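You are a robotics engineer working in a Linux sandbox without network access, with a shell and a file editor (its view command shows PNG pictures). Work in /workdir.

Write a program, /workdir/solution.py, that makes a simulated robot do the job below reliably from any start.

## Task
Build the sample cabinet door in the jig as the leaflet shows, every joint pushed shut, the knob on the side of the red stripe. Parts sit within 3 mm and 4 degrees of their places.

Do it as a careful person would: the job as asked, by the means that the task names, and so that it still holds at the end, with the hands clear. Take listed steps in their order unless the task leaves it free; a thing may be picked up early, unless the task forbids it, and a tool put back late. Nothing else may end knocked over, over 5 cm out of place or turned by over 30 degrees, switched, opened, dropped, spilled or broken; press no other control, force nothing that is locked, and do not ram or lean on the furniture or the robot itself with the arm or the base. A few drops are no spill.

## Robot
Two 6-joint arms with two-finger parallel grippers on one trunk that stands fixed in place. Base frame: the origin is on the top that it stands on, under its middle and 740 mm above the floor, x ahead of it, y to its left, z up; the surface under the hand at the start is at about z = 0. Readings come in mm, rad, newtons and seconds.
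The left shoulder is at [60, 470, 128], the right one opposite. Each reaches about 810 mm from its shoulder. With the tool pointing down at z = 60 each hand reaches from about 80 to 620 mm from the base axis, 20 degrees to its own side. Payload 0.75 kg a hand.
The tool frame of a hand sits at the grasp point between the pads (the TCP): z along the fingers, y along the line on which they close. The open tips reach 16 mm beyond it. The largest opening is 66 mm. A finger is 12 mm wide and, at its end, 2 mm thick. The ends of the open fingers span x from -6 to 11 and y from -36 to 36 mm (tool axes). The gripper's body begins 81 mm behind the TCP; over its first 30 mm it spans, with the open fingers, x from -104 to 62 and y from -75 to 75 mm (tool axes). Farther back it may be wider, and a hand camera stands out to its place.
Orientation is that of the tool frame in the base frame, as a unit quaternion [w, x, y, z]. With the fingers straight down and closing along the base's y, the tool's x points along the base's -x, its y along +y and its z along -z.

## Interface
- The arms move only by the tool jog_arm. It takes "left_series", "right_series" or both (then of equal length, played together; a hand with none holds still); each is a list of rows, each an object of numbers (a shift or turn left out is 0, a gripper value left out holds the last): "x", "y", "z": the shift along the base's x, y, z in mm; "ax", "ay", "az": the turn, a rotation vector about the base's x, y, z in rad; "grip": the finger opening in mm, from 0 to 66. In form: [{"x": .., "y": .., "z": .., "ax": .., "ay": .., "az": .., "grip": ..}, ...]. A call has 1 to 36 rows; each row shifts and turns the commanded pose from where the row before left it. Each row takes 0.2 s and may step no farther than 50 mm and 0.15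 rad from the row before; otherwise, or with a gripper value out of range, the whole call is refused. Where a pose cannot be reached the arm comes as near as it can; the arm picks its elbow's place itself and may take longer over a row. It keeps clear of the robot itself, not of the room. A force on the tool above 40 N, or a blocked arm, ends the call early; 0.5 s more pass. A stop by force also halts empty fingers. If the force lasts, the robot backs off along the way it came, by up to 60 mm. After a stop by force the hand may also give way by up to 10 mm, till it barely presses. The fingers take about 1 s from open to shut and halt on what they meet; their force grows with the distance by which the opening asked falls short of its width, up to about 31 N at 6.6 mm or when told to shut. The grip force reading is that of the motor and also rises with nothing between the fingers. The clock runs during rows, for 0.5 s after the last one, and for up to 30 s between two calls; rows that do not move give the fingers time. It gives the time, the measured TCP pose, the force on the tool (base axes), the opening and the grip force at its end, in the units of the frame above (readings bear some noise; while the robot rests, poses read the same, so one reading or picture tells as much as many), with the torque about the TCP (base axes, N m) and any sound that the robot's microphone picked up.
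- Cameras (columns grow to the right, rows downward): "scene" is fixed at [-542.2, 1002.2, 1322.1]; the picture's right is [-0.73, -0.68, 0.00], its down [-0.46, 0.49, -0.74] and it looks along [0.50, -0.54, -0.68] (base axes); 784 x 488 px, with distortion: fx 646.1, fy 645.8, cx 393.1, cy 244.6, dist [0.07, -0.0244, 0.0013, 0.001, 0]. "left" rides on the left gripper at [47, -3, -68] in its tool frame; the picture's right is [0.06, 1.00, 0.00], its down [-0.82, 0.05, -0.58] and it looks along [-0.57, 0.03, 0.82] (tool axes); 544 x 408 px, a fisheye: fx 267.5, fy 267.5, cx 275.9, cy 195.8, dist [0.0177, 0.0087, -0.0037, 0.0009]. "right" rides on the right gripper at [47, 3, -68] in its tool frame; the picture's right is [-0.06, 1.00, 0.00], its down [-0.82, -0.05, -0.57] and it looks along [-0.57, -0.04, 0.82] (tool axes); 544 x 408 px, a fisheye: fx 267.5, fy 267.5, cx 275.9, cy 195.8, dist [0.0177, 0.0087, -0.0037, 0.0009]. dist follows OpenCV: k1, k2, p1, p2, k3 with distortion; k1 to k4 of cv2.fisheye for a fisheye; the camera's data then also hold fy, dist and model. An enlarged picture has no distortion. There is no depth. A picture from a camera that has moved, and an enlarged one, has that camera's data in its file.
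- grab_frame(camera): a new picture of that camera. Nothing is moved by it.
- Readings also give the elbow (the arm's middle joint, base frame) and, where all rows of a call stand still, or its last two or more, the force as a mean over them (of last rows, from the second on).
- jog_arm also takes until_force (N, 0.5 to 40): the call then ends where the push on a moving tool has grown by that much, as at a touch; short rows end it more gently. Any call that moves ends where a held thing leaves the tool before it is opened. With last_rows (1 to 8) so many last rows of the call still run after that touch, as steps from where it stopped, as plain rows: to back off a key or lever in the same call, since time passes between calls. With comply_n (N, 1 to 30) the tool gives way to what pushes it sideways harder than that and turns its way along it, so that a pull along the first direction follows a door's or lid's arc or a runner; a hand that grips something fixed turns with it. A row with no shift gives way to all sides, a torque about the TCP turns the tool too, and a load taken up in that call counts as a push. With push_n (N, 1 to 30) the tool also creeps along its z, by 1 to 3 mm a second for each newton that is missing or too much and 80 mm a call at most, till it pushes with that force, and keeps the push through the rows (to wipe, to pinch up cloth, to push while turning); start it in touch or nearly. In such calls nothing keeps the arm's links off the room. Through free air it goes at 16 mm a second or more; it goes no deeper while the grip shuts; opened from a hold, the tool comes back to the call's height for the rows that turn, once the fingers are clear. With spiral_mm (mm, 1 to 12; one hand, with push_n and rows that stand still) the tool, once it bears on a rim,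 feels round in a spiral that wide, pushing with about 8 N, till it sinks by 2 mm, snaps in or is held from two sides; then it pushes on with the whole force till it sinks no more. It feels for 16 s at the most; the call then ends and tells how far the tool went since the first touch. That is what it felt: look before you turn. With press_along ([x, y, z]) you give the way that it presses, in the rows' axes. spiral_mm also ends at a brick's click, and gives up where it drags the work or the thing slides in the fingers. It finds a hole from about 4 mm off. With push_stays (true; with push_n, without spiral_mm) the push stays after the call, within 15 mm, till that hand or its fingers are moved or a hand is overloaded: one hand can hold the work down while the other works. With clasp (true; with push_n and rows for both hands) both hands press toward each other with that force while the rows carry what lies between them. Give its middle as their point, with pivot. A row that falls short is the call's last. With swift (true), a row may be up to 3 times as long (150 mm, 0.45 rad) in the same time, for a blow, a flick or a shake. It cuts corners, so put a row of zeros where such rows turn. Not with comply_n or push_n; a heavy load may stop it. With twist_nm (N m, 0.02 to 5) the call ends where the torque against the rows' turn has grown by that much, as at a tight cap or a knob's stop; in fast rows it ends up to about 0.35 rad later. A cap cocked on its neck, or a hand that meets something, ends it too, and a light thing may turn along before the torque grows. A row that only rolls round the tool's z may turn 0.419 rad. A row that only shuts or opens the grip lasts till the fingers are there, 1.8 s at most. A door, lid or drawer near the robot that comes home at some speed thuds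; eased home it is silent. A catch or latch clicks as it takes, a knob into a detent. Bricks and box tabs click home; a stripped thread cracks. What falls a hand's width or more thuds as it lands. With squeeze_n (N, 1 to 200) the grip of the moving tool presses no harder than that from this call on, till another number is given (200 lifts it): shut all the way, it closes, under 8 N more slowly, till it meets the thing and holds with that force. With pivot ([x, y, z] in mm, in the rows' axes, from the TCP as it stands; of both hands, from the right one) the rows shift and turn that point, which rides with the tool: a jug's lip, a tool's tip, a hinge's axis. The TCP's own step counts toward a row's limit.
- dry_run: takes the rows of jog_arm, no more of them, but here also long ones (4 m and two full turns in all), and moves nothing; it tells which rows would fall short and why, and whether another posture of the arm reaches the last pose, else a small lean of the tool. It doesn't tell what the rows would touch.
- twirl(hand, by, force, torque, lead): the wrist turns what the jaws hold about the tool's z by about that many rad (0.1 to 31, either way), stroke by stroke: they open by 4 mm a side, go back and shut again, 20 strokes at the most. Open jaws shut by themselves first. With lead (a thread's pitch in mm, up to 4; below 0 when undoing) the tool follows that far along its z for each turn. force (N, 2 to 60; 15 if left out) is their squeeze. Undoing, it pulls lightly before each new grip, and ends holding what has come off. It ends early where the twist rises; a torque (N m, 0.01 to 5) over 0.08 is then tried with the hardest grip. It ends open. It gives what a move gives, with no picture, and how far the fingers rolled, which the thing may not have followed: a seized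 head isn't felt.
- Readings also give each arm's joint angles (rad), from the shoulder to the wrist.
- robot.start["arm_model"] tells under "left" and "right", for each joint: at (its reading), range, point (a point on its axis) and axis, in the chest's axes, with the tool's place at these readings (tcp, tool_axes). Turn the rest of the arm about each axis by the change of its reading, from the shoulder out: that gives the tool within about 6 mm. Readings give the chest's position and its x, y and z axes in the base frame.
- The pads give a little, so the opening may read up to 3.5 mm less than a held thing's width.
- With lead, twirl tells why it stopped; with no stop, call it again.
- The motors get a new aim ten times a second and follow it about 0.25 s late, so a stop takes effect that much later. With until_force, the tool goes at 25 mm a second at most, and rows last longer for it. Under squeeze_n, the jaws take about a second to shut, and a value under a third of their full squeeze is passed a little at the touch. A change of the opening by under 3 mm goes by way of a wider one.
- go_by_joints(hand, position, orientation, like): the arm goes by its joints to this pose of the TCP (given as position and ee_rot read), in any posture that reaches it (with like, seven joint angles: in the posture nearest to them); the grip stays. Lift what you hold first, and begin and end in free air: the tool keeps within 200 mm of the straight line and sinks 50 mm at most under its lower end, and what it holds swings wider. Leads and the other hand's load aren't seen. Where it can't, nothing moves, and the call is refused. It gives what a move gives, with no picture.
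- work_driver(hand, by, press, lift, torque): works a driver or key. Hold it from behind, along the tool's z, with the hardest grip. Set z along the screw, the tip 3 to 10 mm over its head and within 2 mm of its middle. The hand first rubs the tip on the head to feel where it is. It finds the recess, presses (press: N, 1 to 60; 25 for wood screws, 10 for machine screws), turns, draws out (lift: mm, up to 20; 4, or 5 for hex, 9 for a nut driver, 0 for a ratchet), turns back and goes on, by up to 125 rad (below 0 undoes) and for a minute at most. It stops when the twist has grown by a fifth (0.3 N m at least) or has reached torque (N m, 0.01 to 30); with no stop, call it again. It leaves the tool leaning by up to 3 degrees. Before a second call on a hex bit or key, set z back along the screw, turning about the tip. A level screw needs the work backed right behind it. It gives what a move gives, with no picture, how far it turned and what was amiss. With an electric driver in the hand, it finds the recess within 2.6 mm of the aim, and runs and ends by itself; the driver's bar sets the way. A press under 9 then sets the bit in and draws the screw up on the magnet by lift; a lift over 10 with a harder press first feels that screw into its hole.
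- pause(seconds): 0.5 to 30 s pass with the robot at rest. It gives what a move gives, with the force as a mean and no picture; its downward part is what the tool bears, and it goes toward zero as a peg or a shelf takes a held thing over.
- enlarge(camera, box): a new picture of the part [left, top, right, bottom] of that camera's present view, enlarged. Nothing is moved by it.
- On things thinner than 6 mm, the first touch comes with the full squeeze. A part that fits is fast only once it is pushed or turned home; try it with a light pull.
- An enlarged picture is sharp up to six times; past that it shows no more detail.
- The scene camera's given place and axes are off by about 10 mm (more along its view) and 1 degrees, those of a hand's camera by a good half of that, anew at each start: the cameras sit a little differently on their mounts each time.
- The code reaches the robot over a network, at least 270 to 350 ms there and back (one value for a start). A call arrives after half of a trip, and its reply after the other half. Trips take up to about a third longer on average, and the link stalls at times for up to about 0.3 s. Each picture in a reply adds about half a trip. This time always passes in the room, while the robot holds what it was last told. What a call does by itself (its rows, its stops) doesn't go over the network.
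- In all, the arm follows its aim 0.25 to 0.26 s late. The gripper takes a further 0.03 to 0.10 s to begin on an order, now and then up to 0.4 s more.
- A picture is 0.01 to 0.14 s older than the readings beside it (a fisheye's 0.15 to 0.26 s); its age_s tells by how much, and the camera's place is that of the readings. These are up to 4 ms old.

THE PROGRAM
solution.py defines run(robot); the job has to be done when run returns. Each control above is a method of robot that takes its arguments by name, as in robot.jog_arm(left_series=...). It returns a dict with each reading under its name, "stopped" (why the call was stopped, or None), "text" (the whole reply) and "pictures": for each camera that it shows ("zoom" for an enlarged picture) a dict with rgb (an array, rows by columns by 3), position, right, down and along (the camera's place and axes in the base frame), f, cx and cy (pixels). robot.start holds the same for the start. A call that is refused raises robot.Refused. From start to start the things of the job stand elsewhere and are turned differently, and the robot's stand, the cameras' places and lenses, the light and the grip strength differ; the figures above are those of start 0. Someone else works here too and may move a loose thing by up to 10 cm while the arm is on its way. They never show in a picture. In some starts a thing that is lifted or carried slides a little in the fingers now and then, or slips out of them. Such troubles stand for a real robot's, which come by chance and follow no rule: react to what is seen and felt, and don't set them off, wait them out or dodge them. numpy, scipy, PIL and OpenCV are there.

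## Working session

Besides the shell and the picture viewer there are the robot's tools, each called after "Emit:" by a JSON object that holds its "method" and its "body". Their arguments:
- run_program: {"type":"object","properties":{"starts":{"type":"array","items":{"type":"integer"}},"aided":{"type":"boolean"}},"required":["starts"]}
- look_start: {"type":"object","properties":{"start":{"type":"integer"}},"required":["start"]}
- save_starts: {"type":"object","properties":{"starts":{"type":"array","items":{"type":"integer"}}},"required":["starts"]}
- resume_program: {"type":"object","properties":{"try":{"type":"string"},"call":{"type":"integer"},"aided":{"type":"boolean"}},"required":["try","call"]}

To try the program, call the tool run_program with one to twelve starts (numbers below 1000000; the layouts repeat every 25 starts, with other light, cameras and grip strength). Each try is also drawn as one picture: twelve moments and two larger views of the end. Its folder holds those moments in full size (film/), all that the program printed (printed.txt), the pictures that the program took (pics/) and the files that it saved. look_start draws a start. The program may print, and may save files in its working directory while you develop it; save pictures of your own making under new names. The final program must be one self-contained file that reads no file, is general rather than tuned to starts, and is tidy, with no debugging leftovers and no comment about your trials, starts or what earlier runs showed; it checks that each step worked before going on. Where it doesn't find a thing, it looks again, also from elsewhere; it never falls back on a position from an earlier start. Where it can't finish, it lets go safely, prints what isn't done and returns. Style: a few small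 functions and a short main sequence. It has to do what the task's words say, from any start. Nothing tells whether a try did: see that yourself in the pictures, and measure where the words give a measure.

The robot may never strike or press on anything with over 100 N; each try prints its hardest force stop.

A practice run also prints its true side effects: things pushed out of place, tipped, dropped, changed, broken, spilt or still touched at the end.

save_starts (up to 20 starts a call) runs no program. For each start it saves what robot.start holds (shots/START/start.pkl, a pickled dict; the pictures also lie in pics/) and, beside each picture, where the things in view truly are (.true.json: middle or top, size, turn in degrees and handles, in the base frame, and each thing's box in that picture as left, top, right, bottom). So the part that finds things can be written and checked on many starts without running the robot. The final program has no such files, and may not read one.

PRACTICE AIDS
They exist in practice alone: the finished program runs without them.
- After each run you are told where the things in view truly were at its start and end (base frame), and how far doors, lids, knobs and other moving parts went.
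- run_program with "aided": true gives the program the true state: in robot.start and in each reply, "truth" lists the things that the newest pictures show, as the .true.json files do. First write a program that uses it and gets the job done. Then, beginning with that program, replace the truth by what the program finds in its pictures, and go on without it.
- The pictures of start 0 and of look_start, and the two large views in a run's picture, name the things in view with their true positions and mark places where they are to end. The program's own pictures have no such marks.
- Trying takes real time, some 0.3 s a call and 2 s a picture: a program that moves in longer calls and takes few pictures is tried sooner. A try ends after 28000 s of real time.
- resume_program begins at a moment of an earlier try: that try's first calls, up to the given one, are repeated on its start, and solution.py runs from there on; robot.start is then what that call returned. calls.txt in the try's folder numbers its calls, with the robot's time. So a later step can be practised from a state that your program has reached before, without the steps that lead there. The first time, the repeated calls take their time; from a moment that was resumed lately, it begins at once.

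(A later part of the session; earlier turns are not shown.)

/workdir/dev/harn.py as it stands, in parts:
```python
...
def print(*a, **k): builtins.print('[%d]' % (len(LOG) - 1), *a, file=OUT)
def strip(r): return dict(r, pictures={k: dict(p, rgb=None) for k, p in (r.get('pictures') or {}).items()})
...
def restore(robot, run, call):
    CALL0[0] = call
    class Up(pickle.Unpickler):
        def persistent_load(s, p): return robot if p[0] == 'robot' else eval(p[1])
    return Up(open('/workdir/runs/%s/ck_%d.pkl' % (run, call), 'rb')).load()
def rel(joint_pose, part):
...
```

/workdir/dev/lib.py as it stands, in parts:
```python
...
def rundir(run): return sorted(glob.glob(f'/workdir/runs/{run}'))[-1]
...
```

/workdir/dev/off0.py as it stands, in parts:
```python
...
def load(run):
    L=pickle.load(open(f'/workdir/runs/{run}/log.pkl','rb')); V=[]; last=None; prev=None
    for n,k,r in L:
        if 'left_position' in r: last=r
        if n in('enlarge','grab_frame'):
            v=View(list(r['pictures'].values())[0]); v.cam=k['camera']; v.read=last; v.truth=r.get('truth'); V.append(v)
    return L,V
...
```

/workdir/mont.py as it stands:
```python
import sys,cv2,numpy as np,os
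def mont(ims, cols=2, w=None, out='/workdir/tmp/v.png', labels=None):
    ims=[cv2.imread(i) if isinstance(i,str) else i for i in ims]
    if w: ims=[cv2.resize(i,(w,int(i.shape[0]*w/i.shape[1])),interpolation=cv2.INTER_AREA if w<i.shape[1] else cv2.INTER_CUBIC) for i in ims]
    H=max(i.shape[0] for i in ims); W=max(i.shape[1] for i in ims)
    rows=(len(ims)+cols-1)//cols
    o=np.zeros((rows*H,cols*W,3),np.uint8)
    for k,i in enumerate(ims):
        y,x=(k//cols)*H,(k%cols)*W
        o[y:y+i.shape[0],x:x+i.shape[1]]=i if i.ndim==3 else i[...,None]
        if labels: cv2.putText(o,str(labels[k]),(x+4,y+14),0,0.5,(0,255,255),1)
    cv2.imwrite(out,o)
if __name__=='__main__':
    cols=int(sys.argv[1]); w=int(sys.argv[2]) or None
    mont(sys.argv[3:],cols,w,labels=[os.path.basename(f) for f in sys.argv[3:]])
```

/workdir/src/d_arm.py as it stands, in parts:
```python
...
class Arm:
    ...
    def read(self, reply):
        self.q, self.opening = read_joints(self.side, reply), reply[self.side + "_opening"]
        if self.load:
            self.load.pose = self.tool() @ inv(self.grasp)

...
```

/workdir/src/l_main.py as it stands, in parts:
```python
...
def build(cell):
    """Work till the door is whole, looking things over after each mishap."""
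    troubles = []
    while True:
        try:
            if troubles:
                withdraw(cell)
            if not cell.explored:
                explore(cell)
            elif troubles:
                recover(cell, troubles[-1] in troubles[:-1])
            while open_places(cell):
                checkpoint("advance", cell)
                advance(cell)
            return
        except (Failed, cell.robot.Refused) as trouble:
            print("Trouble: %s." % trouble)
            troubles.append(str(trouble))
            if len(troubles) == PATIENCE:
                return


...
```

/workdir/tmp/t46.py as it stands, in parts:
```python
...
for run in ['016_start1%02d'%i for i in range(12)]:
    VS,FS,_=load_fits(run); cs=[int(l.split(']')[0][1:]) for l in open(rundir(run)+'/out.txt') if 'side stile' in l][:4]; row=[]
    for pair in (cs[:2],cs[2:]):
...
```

Emit:
{"method": "run_program", "body": {"starts": [105,106,109,111], "aided": true}}

```text
start 105: the program ran to its end; ended at 1884 s after 829 calls; force stops 0; side effects: none; picture: runs/017_start105/film.png
truly, at the start (base frame, mm): plain stile middle [391.0, 4.0, 20.0], turned 94.0 degrees; knob stile middle [227.0, 86.0, 20.0], turned -89.0 degrees; end rail middle [111.0, 48.0, 10.0], turned -153.0 degrees; end rail middle [457.0, 176.0, 10.0], turned -3.0 degrees; middle rail middle [292.0, 438.0, 10.0], turned 118.0 degrees; door panel middle [221.0, -286.0, 72.0], turned -119.0 degrees; door panel middle [300.0, -330.0, 72.0], turned -119.0 degrees; rail holder middle [325.0, 320.0, 12.0], turned -90.0 degrees; panel holder middle [262.0, -309.0, 13.0], turned -119.0 degrees; door leaflet middle [620.0, 34.0, 133.0], turned -90.0 degrees; seedling plug middle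 [305.0, -489.0, 33.0], turned 10.0 degrees; dome middle [385.0, -489.0, 18.0], turned 180.0 degrees; plant basket middle [225.0, -489.0, 25.0], turned -90.0 degrees
truly, at the end (base frame, mm): plain stile middle [310.0, 30.0, 32.0], turned 90.0 degrees; knob stile middle [300.0, 31.0, 192.0], turned -90.0 degrees; end rail middle [310.0, 161.0, 112.0], turned -90.0 degrees; end rail middle [310.0, -99.0, 112.0], turned 90.0 degrees; middle rail middle [310.0, 31.0, 112.0], turned 90.0 degrees; door panel middle [310.0, 95.0, 112.0], turned -90.0 degrees; door panel middle [310.0, -33.0, 112.0], turned 90.0 degrees; seedling plug middle [305.0, -489.0, 33.0], turned 10.0 degrees; plant basket middle [225.0, -489.0, 25.0], turned -90.0 degrees; rail holder middle [325.0, 320.0, 12.0], turned -90.0 degrees; dome middle [385.0, -489.0, 18.0], turned 180.0 degrees; panel holder middle [262.0, -309.0, 13.0], turned -119.0 degrees; seedling plug middle [305.0, -572.0, 33.0], turned -40.0 degrees; plant basket middle [225.0, -572.0, 25.0], turned -90.0 degrees; dome middle [385.0, -572.0, 18.0], turned 180.0 degrees; seedling plug middle [305.0, -655.0, 33.0], turned -90.0 degrees

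start 106: the program ran to its end; ended at 1712 s after 762 calls; force stops 0; side effects: none; picture: runs/017_start106/film.png
truly, at the start (base frame, mm): plain stile middle [423.0, 93.0, 20.0], turned -106.0 degrees; knob stile middle [150.0, 207.0, 20.0], turned -67.0 degrees; end rail middle [388.0, 327.0, 10.0], turned -90.0 degrees; end rail middle [526.0, 465.0, 10.0], turned -3.0 degrees; middle rail middle [415.0, 281.0, 12.0], turned 85.0 degrees; door panel middle [263.0, -157.0, 72.0], turned -121.0 degrees; door panel middle [340.0, -203.0, 72.0], turned -121.0 degrees; panel holder middle [303.0, -181.0, 13.0], turned -121.0 degrees; rail holder middle [325.0, 420.0, 12.0], turned -90.0 degrees; door leaflet middle [620.0, 130.0, 133.0], turned -90.0 degrees; seedling plug middle [305.0, -389.0, 33.0], turned 10.0 degrees; dome middle [385.0, -389.0, 18.0], turned 180.0 degrees; plant basket middle [225.0, -389.0, 25.0], turned -90.0 degrees
truly, at the end (base frame, mm): plain stile middle [310.0, 129.0, 32.0], turned 90.0 degrees; knob stile middle [300.0, 130.0, 192.0], turned -90.0 degrees; end rail middle [309.0, 260.0, 112.0], turned -90.0 degrees; end rail middle [309.0, 0.0, 112.0], turned 90.0 degrees; middle rail middle [309.0, 130.0, 112.0], turned 90.0 degrees; door panel middle [310.0, 194.0, 112.0], turned -90.0 degrees; door panel middle [309.0, 65.0, 112.0], turned -90.0 degrees; seedling plug middle [305.0, -389.0, 33.0], turned 10.0 degrees; seedling plug middle [305.0, -472.0, 33.0], turned -40.0 degrees; plant basket middle [225.0, -389.0, 25.0], turned -90.0 degrees; plant basket middle [225.0, -472.0, 25.0], turned -90.0 degrees; dome middle [385.0, -389.0, 18.0], turned 180.0 degrees; rail holder middle [325.0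, 420.0, 12.0], turned -90.0 degrees; dome middle [385.0, -472.0, 18.0], turned 180.0 degrees; seedling plug middle [305.0, -555.0, 33.0], turned -90.0 degrees; plant basket middle [225.0, -555.0, 25.0], turned -90.0 degrees

start 109: the program ran to its end; ended at 1723 s after 774 calls; force stops 0; side effects: none; picture: runs/017_start109/film.png
truly, at the start (base frame, mm): plain stile middle [462.0, -88.0, 20.0], turned -86.0 degrees; knob stile middle [149.0, -123.0, 20.0], turned -94.0 degrees; end rail middle [601.0, 489.0, 10.0], turned -105.0 degrees; end rail middle [38.0, 149.0, 10.0], turned -174.0 degrees; middle rail middle [473.0, 431.0, 10.0], turned -82.0 degrees; door panel middle [231.0, -255.0, 72.0], turned -87.0 degrees; door panel middle [321.0, -251.0, 72.0], turned -87.0 degrees; rail holder middle [325.0, 320.0, 12.0], turned -90.0 degrees; panel holder middle [278.0, -253.0, 13.0], turned -87.0 degrees; door leaflet middle [616.0, 95.0, 133.0], turned -88.0 degrees
truly, at the end (base frame, mm): plain stile middle [310.0, 30.0, 32.0], turned -90.0 degrees; knob stile middle [300.0, 31.0, 192.0], turned -90.0 degrees; end rail middle [309.0, 160.0, 112.0], turned -90.0 degrees; end rail middle [310.0, -99.0, 112.0], turned 90.0 degrees; middle rail middle [310.0, 31.0, 112.0], turned 90.0 degrees; door panel middle [309.0, 95.0, 112.0], turned -90.0 degrees; door panel middle [310.0, -34.0, 112.0], turned -90.0 degrees; seedling plug middle [305.0, -489.0, 33.0], turned 10.0 degrees; plant basket middle [225.0, -489.0, 25.0], turned -90.0 degrees; rail holder middle [325.0, 320.0, 12.0], turned -90.0 degrees; dome middle [385.0, -489.0, 18.0], turned 180.0 degrees; seedling plug middle [305.0, -572.0, 33.0], turned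 -40.0 degrees; panel holder middle [278.0, -253.0, 13.0], turned -87.0 degrees; plant basket middle [225.0, -572.0, 25.0], turned -90.0 degrees; dome middle [385.0, -572.0, 18.0], turned 180.0 degrees; seedling plug middle [305.0, -655.0, 33.0], turned -90.0 degrees

start 111: the program ran to its end; ended at 2314 s after 944 calls; force stops 0; side effects: none; picture: runs/017_start111/film.png
truly, at the start (base frame, mm): plain stile middle [457.0, 7.0, 20.0], turned -99.0 degrees; knob stile middle [186.0, 26.0, 20.0], turned -98.0 degrees; end rail middle [517.0, 260.0, 10.0], turned -28.0 degrees; end rail middle [26.0, 228.0, 10.0], turned -53.0 degrees; middle rail middle [233.0, 227.0, 10.0], turned 98.0 degrees; door panel middle [214.0, -287.0, 72.0], turned -123.0 degrees; door panel middle [290.0, -335.0, 72.0], turned -123.0 degrees; rail holder middle [325.0, 320.0, 12.0], turned -90.0 degrees; panel holder middle [254.0, -312.0, 13.0], turned -123.0 degrees; door leaflet middle [605.0, -75.0, 133.0], turned -89.0 degrees; seedling plug middle [305.0, -489.0, 33.0], turned 10.0 degrees; dome middle [385.0, -489.0, 18.0], turned 180.0 degrees; plant basket middle [225.0, -489.0, 25.0], turned -90.0 degrees
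truly, at the end (base frame, mm): plain stile middle [310.0, 30.0, 32.0], turned -90.0 degrees; knob stile middle [300.0, 30.0, 192.0], turned -90.0 degrees; end rail middle [309.0, 160.0, 112.0], turned -90.0 degrees; end rail middle [309.0, -100.0, 112.0], turned 90.0 degrees; middle rail middle [309.0, 30.0, 112.0], turned -90.0 degrees; door panel middle [309.0, 94.0, 112.0], turned -90.0 degrees; door panel middle [309.0, -35.0, 112.0], turned 90.0 degrees; seedling plug middle [305.0, -489.0, 33.0], turned 10.0 degrees; plant basket middle [225.0, -489.0, 25.0], turned -90.0 degrees; rail holder middle [325.0, 320.0, 12.0], turned -90.0 degrees; panel holder middle [254.0, -312.0, 13.0], turned -123.0 degrees; dome middle [385.0, -489.0, 18.0], turned 180.0 degrees; seedling plug middle [305.0, -572.0, 33.0], turned -40.0 degrees; plant basket middle [225.0, -572.0, 25.0], turned -90.0 degrees; dome middle [385.0, -572.0, 18.0], turned 180.0 degrees; seedling plug middle [305.0, -655.0, 33.0], turned -90.0 degrees
```

```bash
cd /workdir && rm -rf tmp/src_v4 && cp -r src tmp/src_v4 && cat > dev/sum.py <<'EOF'
# sum.py RUN... : near misses in the logs
import sys,re,glob,numpy as np,collections
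np.set_printoptions(precision=2,suppress=True,linewidth=200)
S=collections.defaultdict(list)
nums=lambda s:[float(x) for x in re.findall(r'-?\d+\.?\d*',s)]
for d in sorted(x for a in sys.argv[1:] for x in glob.glob('/workdir/runs/'+a)):
    ev=[]
    for l in open(d+'/out.txt'):
        w=l.split()
        if len(w)<2 or w[0][0]!='[': continue
        v=nums(l)[1:]
        if w[1] in('Trouble:','STOP','EVENT','put','back','Not','Traceback'): ev.append(l.strip()[:110])
        if w[1]=='END': ev.append(' '.join(w[:6]))
        if w[1]=='fit':
            kind=[x for x in w if x in('stile','rail','panel')][0]; S[w[2]+' '+kind].append(v[:2])
            if v[0]<=.5 or v[1]<=.42: ev.append(' '.join(w[:1]+w[2:w.index(kind)+3]))
        if w[1]=='reach': S['reach'].append([v[0],np.linalg.norm(v[1:3]),abs(v[3]),np.linalg.norm(v[4:7])])
        if w[1]=='grip': S['grip miss'].append(v[2:5])
        if w[1] in('lowered','pressed'): S[w[1]].append(np.abs([v[0],v[1],v[2] if abs(v[2])<50 else 0]))
        if w[1]=='door': S['door'] += [[x] for x in v[:5]]
    print(d.split('/')[-1],' | '.join(ev))
for k in sorted(S): A=np.array(S[k]); print(k.ljust(20),len(A),*[np.percentile(a,[0,10,50,90,100]) for a in A.T])
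EOF
python dev/sum.py '017*'; python dev/slides.py 017_start{105,106,109,111} | grep -v "rows [12][0-9] z [1-4][0-9][0-9]" | cut -c1-150
```

```text
017_start105 [66] put aside knob stile | [184] STOP stopped in row 8 (left hand): the held thing left the tool; the commanded pose is now the measured  | [184] Trouble: the end rail slipped out of the fingers. | [362] pick end rail 0.45 0.34 | [829] END sim 1883.4 cpu 115
017_start106 [127] sight end rail 0.01 0.04 | [127] sight end rail 0.03 0.06 | [127] Trouble: the end rail is not where it was. | [277] put aside middle rail | [762] END sim 1711.7 cpu 109
017_start109 [774] END sim 1722.9 cpu 102
017_start111 [158] pick end rail 0.44 0.43 | [222] STOP stopped in row 11 (left hand): the held thing left the tool; the commanded pose is now the measured | [222] Trouble: the end rail slipped out of the fingers. | [294] STOP stopped in row 13 (left hand): the held thing left the tool; the commanded pose is now the measured | [294] Trouble: the end rail slipped out of the fingers. | [368] STOP stopped in row 9 (left hand): the held thing left the tool; the commanded pose is now the measured  | [368] Trouble: the end rail slipped out of the fingers. | [944] END sim 2314.1 cpu 152
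door                 318 [0.16 0.56 0.64 0.71 0.75]
find_in_hand panel   5 [0.61 0.62 0.69 0.7  0.7 ] [0.61 0.61 0.65 0.69 0.69]
find_in_hand rail    11 [0.63 0.66 0.71 0.72 0.73] [0.63 0.63 0.66 0.68 0.71]
grip miss            48 [-1.57 -1.01  0.03  0.72  1.94] [-2.15 -1.04 -0.17  0.61  1.75] [-2.57 -2.17 -0.95 -0.35  0.22]
lowered              29 [0.   0.26 0.7  1.8  2.2 ] [0.1  0.2  0.6  1.72 2.8 ] [0.  0.  0.5 1.  5.5]
measure panel        27 [0.51 0.56 0.69 0.73 0.75] [0.52 0.55 0.64 0.7  0.74]
measure rail         36 [0.66 0.67 0.69 0.73 0.75] [0.53 0.57 0.61 0.7  0.76]
measure stile        27 [0.62 0.68 0.69 0.73 0.73] [0.6  0.64 0.68 0.72 0.73]
pick panel           8 [0.59 0.61 0.69 0.73 0.74] [0.49 0.56 0.69 0.74 0.74]
pick rail            13 [0.44 0.47 0.63 0.68 0.7 ] [0.34 0.45 0.6  0.69 0.71]
pick stile           9 [0.68 0.68 0.68 0.69 0.7 ] [0.61 0.63 0.65 0.67 0.68]
pressed              28 [0.   0.2  0.75 1.63 1.9 ] [0.1  0.2  0.65 2.25 4.7 ] [0.   0.   0.4  0.93 1.1 ]
reach                162 [0. 0. 1. 2. 3.] [0.1  0.36 0.82 1.24 1.53] [0.  0.1 0.5 1.4 2.8] [0.   0.1  0.24 0.44 0.71]
sight panel          26 [0.56 0.68 0.71 0.76 0.76] [0.52 0.65 0.69 0.75 0.76]
sight rail           54 [0.01 0.58 0.69 0.73 0.74] [0.04 0.53 0.66 0.72 0.74]
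sight stile          18 [0.67 0.69 0.72 0.74 0.75] [0.59 0.62 0.66 0.67 0.67]
105 84 -> 85 left knob stile jump [-15.   1.   1.] world [-11.  10.  -0.] gripped at 81 rows 22 z 95.0
105 184 left end rail LOST; gripped at 183
017_start105 grips 13
017_start106 grips 11
017_start109 grips 12
111 161 -> 162 left end rail jump [-6. -3.  5.] world [-0.  3. -8.] gripped at 156 rows 34 z 170.0
111 222 left end rail LOST; gripped at 221
111 294 left end rail LOST; gripped at 293
111 368 left end rail LOST; gripped at 367
111 638 -> 639 right door panel jump [-4.  0.  7.] world [ 0.  0. -8.] gripped at 610 rows 3 z 289.0
017_start111 grips 12
```

```bash
cd /workdir && grep -h "grip \|Trouble" runs/017_start111/out.txt | sed 's/  */ /g' | head -14; grep -h "grip \|Trouble" runs/017_start105/out.txt | sed 's/  */ /g' | sed -n 2,6p; cat > tmp/t48.py <<'EOF'
exec(open('/workdir/dev/lib.py').read())
for run,cs in (('017_start111',(218,221,222,290,293,294,364,367,368)),('017_start105',(180,183,184))):
    L=pickle.load(open(rundir(run)+'/log.pkl','rb'))
    for c in cs:
        n,k,r=L[c]
        if n!='jog_arm': continue
        p=np.array(r['left_position']); t=min([t for t in r['truth'] if 'end rail' in t['name']],key=lambda t:norm(p-t['centre']))
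        print(c,p,r['left_opening'],r['left_finger_force'],np.round(r['left_force']),t['centre'],t['yaw'],t['tilt'],[ (x,r[x]) for x in r if 'sound' in x or 'hear' in x])
EOF
python tmp/t48.py; ls runs/017_start111/pics | sed -n 1,3p; python - <<'EOF'
import pickle
L=pickle.load(open('/workdir/runs/017_start111/log.pkl','rb')); print(L[222][2]['text'][:700]); print([i for i in range(195,225) if L[i][0]=='enlarge'],[i for i in range(275,296) if L[i][0]=='enlarge'])
EOF
```

```text
[85] grip right 19 18.6 [-0.56 0.73 -0.86 -0. 0. -0. ] [ 0. 0. 10.] [ 0.5 0. -0.87]
[156] grip left 40 39.4 [ 0.29 -0.29 -1.23 0. -0. 0. ] [0. 0. 0.] [ 0. 0.71 -0.71]
[221] grip left 40 39.3 [-0.25 0.39 -1.09 -0. -0. 0.01] [0. 0. 0.] [0. 0.97 0.26]
[222] Trouble: the end rail slipped out of the fingers.
[293] grip left 40 39.1 [-0.17 -0.76 -0.52 0.01 0.01 -0.01] [0. 0. 0.] [0. 1. 0.]
[294] Trouble: the end rail slipped out of the fingers.
[367] grip left 40 39.2 [-0.22 -0.83 -0.75 0. -0. -0. ] [0. 0. 0.] [0. 0.97 0.26]
[368] Trouble: the end rail slipped out of the fingers.
[441] grip left 40 39.3 [-0.06 -0.15 -0.94 -0. -0. 0. ] [0. 0. 0.] [0. 0.97 0.26]
[475] grip right 19 17.9 [ 0.55 -0.12 -0.71 -0.01 -0. 0. ] [ 0. 0. 15.] [ 0.26 0. -0.97]
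[542] grip left 40 39.5 [ 0.02 -0.02 -1.05 0. -0.01 -0. ] [ 0. 0. -25.] [0. 0.71 0.71]
[610] grip right 6 5.1 [-0.52 -0.25 -0.86 0. -0.01 0.01] [ 0. 0. 48.] [-0.5 0. -0.87]
[779] grip right 6 5.0 [ 0.25 -0.06 -0.49 0. 0. -0. ] [0. 0. 0.] [-0.26 0. -0.97]
[802] grip left 6 5.4 [ 0.34 -0.43 -0.77 0.01 -0. 0. ] [ 0. 0. -48.] [-0.26 0. 0.97]
[123] grip left 19 18.1 [-1.57 0.15 -2.29 0. -0. 0. ] [ 0. 0. 10.] [-0.26 0. -0.97]
[183] grip left 40 39.0 [ 0.09 -0.18 -0.41 0. 0. 0. ] [0. 0. 0.] [ 0. 0.71 -0.71]
[184] Trouble: the end rail slipped out of the fingers.
[262] grip right 40 39.1 [-0.67 -0.26 -2.34 0. 0. -0. ] [0. 0. 0.] [-0. -1. -0.]
[296] grip left 19 18.1 [-0.09 -1.31 -1.2 0. -0. -0. ] [ 0. 0. -15.] [0. 0. 1.]
218 [ 19.1 227.   14.6] 49.9 0.1 [-2. -1.  6.] [26.0, 228.0, 10.0] -53.0 90 []
221 [ 20.1 227.4  11.4] 39.3 24.8 [-1. -3.  0.] [26.0, 228.0, 10.0] -53.0 90 []
222 [ 18.5 223.7  95. ] 0.0 19.3 [1. 0. 5.] [29.0, 224.0, 10.0] -54.0 90 []
290 [ 26.4 224.9  19.1] 50.2 0.1 [ 0. -2.  7.] [29.0, 224.0, 10.0] -54.0 90 []
293 [ 25.9 225.4  14.7] 39.1 24.9 [-0.  2. -0.] [28.0, 225.0, 10.0] -53.0 90 []
294 [ 22.4 221.8 122.5] 0.0 19.9 [ 2. -0.  7.] [17.0, 241.0, 10.0] -33.0 90 []
364 [ 10.  238.6  15.6] 50.1 0.0 [-2. -1.  7.] [17.0, 241.0, 10.0] -33.0 90 []
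367 [ 10.7 239.5  11.1] 39.2 25.1 [-0. -3.  1.] [16.0, 241.0, 10.0] -33.0 90 []
368 [  8.3 236.9  76.4] 0.0 17.4 [ 0. -2.  6.] [15.0, 242.0, 10.0] -33.0 90 []
180 [456.3 182.5  23.5] 50.1 0.0 [-11.   6.   5.] [457.0, 176.0, 10.0] -3.0 90 []
183 [456.6 180.2  21. ] 39.0 32.7 [ 2. -0. -0.] [456.0, 176.0, 10.0] -3.0 90 []
184 [457.7 180.4  80. ] 0.2 25.3 [2. 0. 5.] [456.0, 175.0, 10.0] -2.0 90 []
000_left.json
000_left.png
000_right.json
time_s: 589.0
left_position: [18.5, 223.7, 95.0]
left_ee_rot: [-0.031, 0.938, 0.329, 0.108]
left_force: [0.9, 0.4, 5.4]
left_moment: [0.37, -0.05, 0.07]
left_opening: 0.0
left_finger_force: 19.3
left_joint angles: [1.85, -0.133, 0.0, 2.201, -0.148, 1.253, -0.56]
left_elbow: [55.7, 452.2, 433.6]
right_position: [297.6, -396.2, 377.8]
right_ee_rot: [0.265, -0.146, 0.952, 0.041]
right_force: [0.8, 0.3, -0.8]
right_moment: [-0.01, -0.01, -0.02]
right_opening: 66.3
right_finger_force: 0.0
right_joint angles: [0.297, -0.599, 0.0, 1.686, 0.003, 1.511, -0.007]
right_elbow: [-52.2, -503.7, 407.4]
left joints allow a turn about the tool's z of: [2.443, -3.491]
chest position: [0.0, -0.0, 127.9]
chest 
[199, 200, 203, 204, 207, 209] [276, 278, 281, 283]
```

```bash
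cd /workdir && wc -l src/*.py dev/*.py && ls
```

```text
    86 src/a_geom.py
    71 src/b_kin.py
   134 src/c_shapes.py
   161 src/d_arm.py
   195 src/e_view.py
    92 src/f_calib.py
   145 src/g_find.py
   146 src/h_cell.py
   157 src/i_survey.py
   142 src/j_plan.py
   269 src/k_skills.py
   217 src/l_main.py
    25 dev/acc.py
    27 dev/data.py
    52 dev/harn.py
    28 dev/kin.py
   132 dev/lib.py
    28 dev/lines.py
    10 dev/moves.py
    30 dev/mv0.py
    14 dev/names.py
   138 dev/off0.py
    12 dev/p1.py
    26 dev/p2.py
    22 dev/p3.py
    35 dev/p4.py
    52 dev/p5.py
     1 dev/p6.py
    58 dev/p7.py
     1 dev/p8.py
    10 dev/show.py
    23 dev/slides.py
    21 dev/stiff.py
    22 dev/sum.py
    16 dev/sysid.py
    88 dev/vis0.py
    39 dev/x0.py
    26 dev/x1.py
    21 dev/x2.py
  2772 total
dev
mk.sh
mont.py
pics
runs
shots
solution.py
src
start0
tmp
xk.sh
```

```bash
cd /workdir && cat src/k_skills.py
```

```text
# ---------------------------------------------------------------- gripping and carrying

def note(*words):
    print(*words)


IN_HAND = np.array([1, 0, 1, 0, 1, 0])     # the ways in which a part can slide and turn between the pads
CLEAR, PINNED = 0.5, 0.42                   # least agreements of a part that is clearly seen


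def in_hand(arm, mm, rad):
    """The slack of the held part between the fingers."""
    return Slack([arm.load], arm.tool() @ shift(*CONTACT), 0.7 + mm * IN_HAND[:3], 0.012 + rad * IN_HAND[3:])


def square_up(arm):
    """Take the held part to lie flat and midway between the pads."""
    axis = np.rint(arm.grasp[:3, Y])
    arm.grasp = stepped(arm.grasp, np.r_[-axis * (axis @ arm.grasp[:3, 3]), np.cross(arm.grasp[:3, Y], axis)])
    arm.load.pose = arm.tool() @ inv(arm.grasp)


def locate(cell, part, pairs, slacks, freedoms, least=CLEAR):
    """Fit a part with more and more freedom till its edges clearly agree. Returns all marks, or None."""
    before = part.pose
    for freedom in freedoms:
        found = fit(pairs, slacks + [freedom], cell.bodies, 2 + int(freedom.sigma.max()))
        own = [marks for marks in found if marks.body is part]
        note("    fit", sys._getframe(1).f_code.co_name, part.name, round(agreement(own), 2), round(pinned(own), 2), rel(before, part))
        if agreement(own) > least and pinned(own) > PINNED:
            for arm in cell.arms:
                if arm.load is part:
                    arm.hold(part)
            return found
        part.pose = before
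    return None


def sight(cell, arm, part, mm, rad):
    """Measure a part that the hand is nearing with its camera."""
    scales = (1,) if arm.other.load is part else (1, 3)
    freedoms = [Slack([part], shift(*part.pose[:3, 3]), mm * scale, rad * scale) for scale in scales]
    if not locate(cell, part, [(cell.snap(arm, part.corners, 25), part)], [], freedoms):
        raise Failed("the %s is not where it was" % part.name)


def find_in_hand(cell, arm):
    """Measure with the other hand's camera how the part lies in the fingers."""
    part, toward = arm.load, unit(shoulder(arm.other.side) + 500 * UP - arm.tool()[:3, 3])
    way = arm.tool()[:3, Y] * np.sign(arm.tool()[:3, Y] @ toward)
    square_up(arm)
    for stray in (0, 0.5, 0.8):
        view = cell.look(part.corners, way + 0.5 * toward + RANDOM.normal(0, stray, 3), 280, 40)
        freedoms = [in_hand(arm, mm, mm / 80) for mm in (3, 15, 45)]
        if locate(cell, part, [(view, part)], [Slack([view], part.pose, 2.5, 0.008)], freedoms, CLEAR + 0.05):
            return square_up(arm)
    raise Failed("the %s is not to be seen in the hand" % part.name)


def close_on(cell, arm, part, grasp, width):
    """Approach a part, steering by the hand's camera, and grip it."""
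    cell.go(arm, arm.solve(part.pose @ backed(part.shape, grasp, FAR)))
    sight(cell, arm, part, 3, 0.025)
    arm.reach(part.pose @ backed(part.shape, grasp, NEAR))
    sight(cell, arm, part, 1.5, 0.015)
    arm.width = width
    arm.grip(width + SPARE)
    arm.reach(part.pose @ backed(part.shape, grasp, NEAR))
    if arm.glide(part.pose @ grasp @ shift(z=-1), (part.pose @ grasp)[:3, Z]) > 4:
        raise Failed("the fingers were held back at the %s" % part.name)
    arm.ease()
    miss = step_between(np.eye(4), inv(part.pose @ grasp) @ arm.tool())
    arm.hold(part)
    arm.grip(0)
    note("  grip", arm.side, width, arm.opening, miss.round(2), lever(grasp).round(), grasp[:3, Z].round(2))
    if not width - 4 < arm.opening < width + 1.5:
        arm.load = None
        raise Failed("the fingers did not meet the %s" % part.name)
    square_up(arm)


def let_go(arm, spare=SPARE):
    """Open the hand and draw it back."""
    part, arm.load = arm.load, None
    arm.grip(arm.width + spare)
    arm.slide(arm.tool() @ inv(arm.grasp) @ backed(part.shape, arm.grasp, FAR), 10)
    arm.grip(OPEN)


def draw_off(cell, arm, way, length):
    """Move the hand away in a straight line, for as much of this length as is free."""
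    lengths = np.arange(0, length + 1, 10)
    poses = shift(*np.outer(way, lengths)) @ arm.tool()
    q = arm.solve(poses)
    gaps = cell.gaps(arm, q, ignored=[arm.load])
    free = (joint_margin(q) > np.where(lengths > LIFT, 0.05, -0.08)) & (gaps > min(gaps[0] - 4, 10))
    arm.slide(poses[np.cumprod(free[1:]).sum()], 10)


def pick(cell, part, joints):
    """Lift a part with the hand and grip that lead most easily to one of the joints."""
    cost, arm, k = best_pick(cell, part, joints)
    if cost >= NEVER:
        raise Failed("there is no room to grip the %s" % part.name)
    cell.home(arm.other)
    close_on(cell, arm, part, *[a[k] for a in catalogue(part.shape)])
    draw_off(cell, arm, UP, HIGH)
    before = Body(part.name, part.shape, part.pose)
    seen = locate(cell, part, [(cell.snap(arm, part.corners, 25), part)], [], [in_hand(arm, 1, 0.01)])
    if not seen or strayed(before, part) > 5:
        find_in_hand(cell, arm)
    square_up(arm)
    return arm


def strayed(before, after):
    return norm(after.corners - before.corners, axis=1).max()


def hand_over(cell, giver, costs):
    """Pass the part to the other hand, with the grip that costs least."""
    part, taker = giver.load, giver.other
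    grasps, widths = catalogue(part.shape)
    cell.home(taker)
    for k in np.argsort(costs)[:min(20, (costs < NEVER).sum())]:
        pose = meeting(cell, giver, grasps[k])
        if pose is not None:
            cell.go(giver, giver.solve(pose @ giver.grasp))
            find_in_hand(cell, giver)
            if gap_to_balls(carry_balls(giver.grasp, hand_balls(giver.width + SPARE)),
                            carry_balls(grasps[k], hand_balls(widths[k] + SPARE))) < 4:
                return giver
            close_on(cell, taker, part, grasps[k], widths[k])
            let_go(giver)
            cell.home(giver)
            return taker
    raise Failed("the %s cannot change hands" % part.name)


def bring(cell, arm, joints):
    """Bring the held part over one of the joints, in a hand that can put it in. Returns that arm and joint."""
    part = arm.load
    togo = costs_to_go(cell, part, joints)
    for passes in range(6):
        held = arm.grasp[None], np.array([arm.width])
        costs = [place_costs(cell, arm, part, joint, *held)[0] for joint in joints]
        passing = exchange_costs(arm.side, held, catalogue(part.shape))[0] + togo[arm.other]
        note("  costs", round(min(costs), 1), round(passing.min(), 1))
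        if min(costs) < min(NEVER, passing.min() + 0.5 + passes ** 3):
            joint = joints[np.argmin(costs)]
            cell.home(arm.other)
            cell.go(arm, arm.solve(shift(z=joint.entry + 2 * HOVER) @ joint.pose @ arm.grasp))
            return arm, joint
        arm = hand_over(cell, arm, passing)
    raise Failed("no grip suits the %s" % part.name)


def show_back(cell, arm):
    """Turn the held rail's back to the other hand's camera, and see whether it has a groove."""
    rail, poses = arm.load, meeting_poses(6000)
    q = arm.solve(poses @ arm.grasp)
    q = q[(poses[:, :3, X] @ [0, SIDES[arm.side], -1] > 1.1) & (joint_margin(q) > EASY)]
    q = q[cell.gaps(arm, q) > 35]
    if len(q):
        cell.go(arm, q[abs(q - arm.q).sum(1).argmin()])
        find_in_hand(cell, arm)
        view = side_look(cell, rail, box([-20], 9.5, 60), [-1, 0, 0], 0)
        rail.back = grooved(rail, np.array([-1, 0, 0]), 50, [view], cell.bodies)
        note("  back", round(rail.back, 2))
        name_rails(cell)


# ---------------------------------------------------------------- closing joints

def door_views(cell, observer, points):
    """Pictures of these points and of the whole door from two sides, as a list for each side."""
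    whole, groups = np.vstack([body.corners for body in cell.door] + [points]), []
    ways = bearing(SIDES[observer.side] * np.array([1.05, 2.6]), 0.5)
    for way in sorted(ways, key=lambda way: -way @ (observer.tool()[:3, 3] - points.mean(0))):
        cell.face([observer], points, way, 280)
        groups.append([cell.snap(observer, points), cell.snap(observer, whole)])
    return groups


def measure(cell, observer, part):
    """Measure a part at its joint against the door. Returns how far it was from where it was thought to be."""
    holder, points = observer.other, np.vstack([part.corners, part.corners - 45 * UP])
    points = points[points[:, Z] < points[:, Z].min() + 180]
    groups, pivot = door_views(cell, observer, points), shift(*points.mean(0))
    slacks, views = [Slack(group, pivot, 1.5, 0.005) for group in groups], sum(groups, [])
    if holder.load is part:
        views.append(cell.snap(holder, points))
        slacks.append(Slack([views[-1], part], pivot, 2, 0.008))
        freedoms, least = [in_hand(holder, mm, mm / 80) for mm in (2, 6, 15)], CLEAR
    else:
        freedoms, least = [Slack([part], part.pose, [1.5, 1, 2.5], 0.015)], 0.33
    before = Body(part.name, part.shape, part.pose)
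    found = locate(cell, part, list(itertools.product(views, cell.door + [part])), slacks, freedoms, least)
    if not found:
        raise Failed("the %s is not where it should be" % part.name)
    note("  door", np.round([agreement([m for m in found if m.body is b]) for b in cell.door], 2))
    for body in cell.door:
        if missing([marks for marks in found if marks.body is body]):
            raise Failed("the %s has left its place" % body.name)
    return strayed(before, part)


def line_up(cell, arm, joint):
    """Hold the part over its joint, till measuring it changes little."""
    for clearance in (2 * HOVER, HOVER, HOVER, HOVER):
        arm.reach(shift(z=joint.entry + clearance) @ joint.pose @ arm.grasp)
        if measure(cell, arm.other, arm.load) < 2.5 and clearance == HOVER:
            break


def tip_in(arm, joint):
    """Lay a stile into the jig: one end first, along to the end block, then the other end."""
    def tilted(x, z, tilt):
        return joint.pose @ shift(x + 150, 0, z - 20) @ turn(Y, tilt) @ shift(-150, 0, 20) @ arm.grasp

    arm.reach(tilted(-5, 28, 0.04))
    arm.glide(tilted(-5, 7, 0.04), -UP, blind=12)
    poses = [tilted(-5, 7, 0.04), tilted(4, 7, 0.04), tilted(4, 1, 0), tilted(0, -6, 0)]
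    path = arm.solve(np.vstack([poses[:1]] + [between(a, b, 6) for a, b in zip(poses, poses[1:])]))
    arm.drive(arm.leading(path[0], path[1:]))


def lower(arm, joint, offset):
    """Lower the part into its joint, set off a little in the joint's axes. Returns the height left."""
    part, pose = arm.load, joint.pose @ shift(*offset)
    if part.shape is PLAIN_STILE:
        tip_in(arm, joint)
    else:
        foot = part.shape.corners[:, Z].min() * joint.pose[Z, :3]
        arm.glide(shift(z=-6) @ pose @ arm.grasp, -UP, carry(inv(arm.grasp), foot), joint.guide + 9)
    note("  lowered", rel(joint.pose, part), force(arm))
    return (part.pose - joint.pose)[Z, 3]


def insert(cell, arm, joint):
    """Put the held part into its joint and push it home."""
    for offset in ((0, 0), (0, 0), (1.5, 0), (-1.5, 0), (0, 1.2), (0, -1.2)):
        line_up(cell, arm, joint)
        if lower(arm, joint, offset) < 5:
            arm.press(6 if arm.load.shape is PANEL else 15)
            arm.ease()
            note("  pressed", rel(joint.pose, arm.load), force(arm))
            let_go(arm, 2 * SPARE)
            return
        arm.ease()
        arm.slide(shift(z=joint.entry + 2 * HOVER - (arm.load.pose - joint.pose)[Z, 3]) @ arm.tool(), 4)
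    raise Failed("the %s does not go into its joint" % arm.load.name)


def fit_part(cell, arm, joints):
    """Bring the held part to one of the joints, close the joint and check it."""
    part = arm.load
    arm, joint = bring(cell, arm, joints)
    checkpoint(part.name, cell, arm, joint)
    insert(cell, arm, joint)
    part.pose = joint.pose
    cell.home(arm.other)
    if measure(cell, arm, part) > 5:
        raise Failed("the %s does not sit in its place" % part.name)
    part.pose = joint.pose
    cell.loose.remove(part)
    cell.door.append(part)
```

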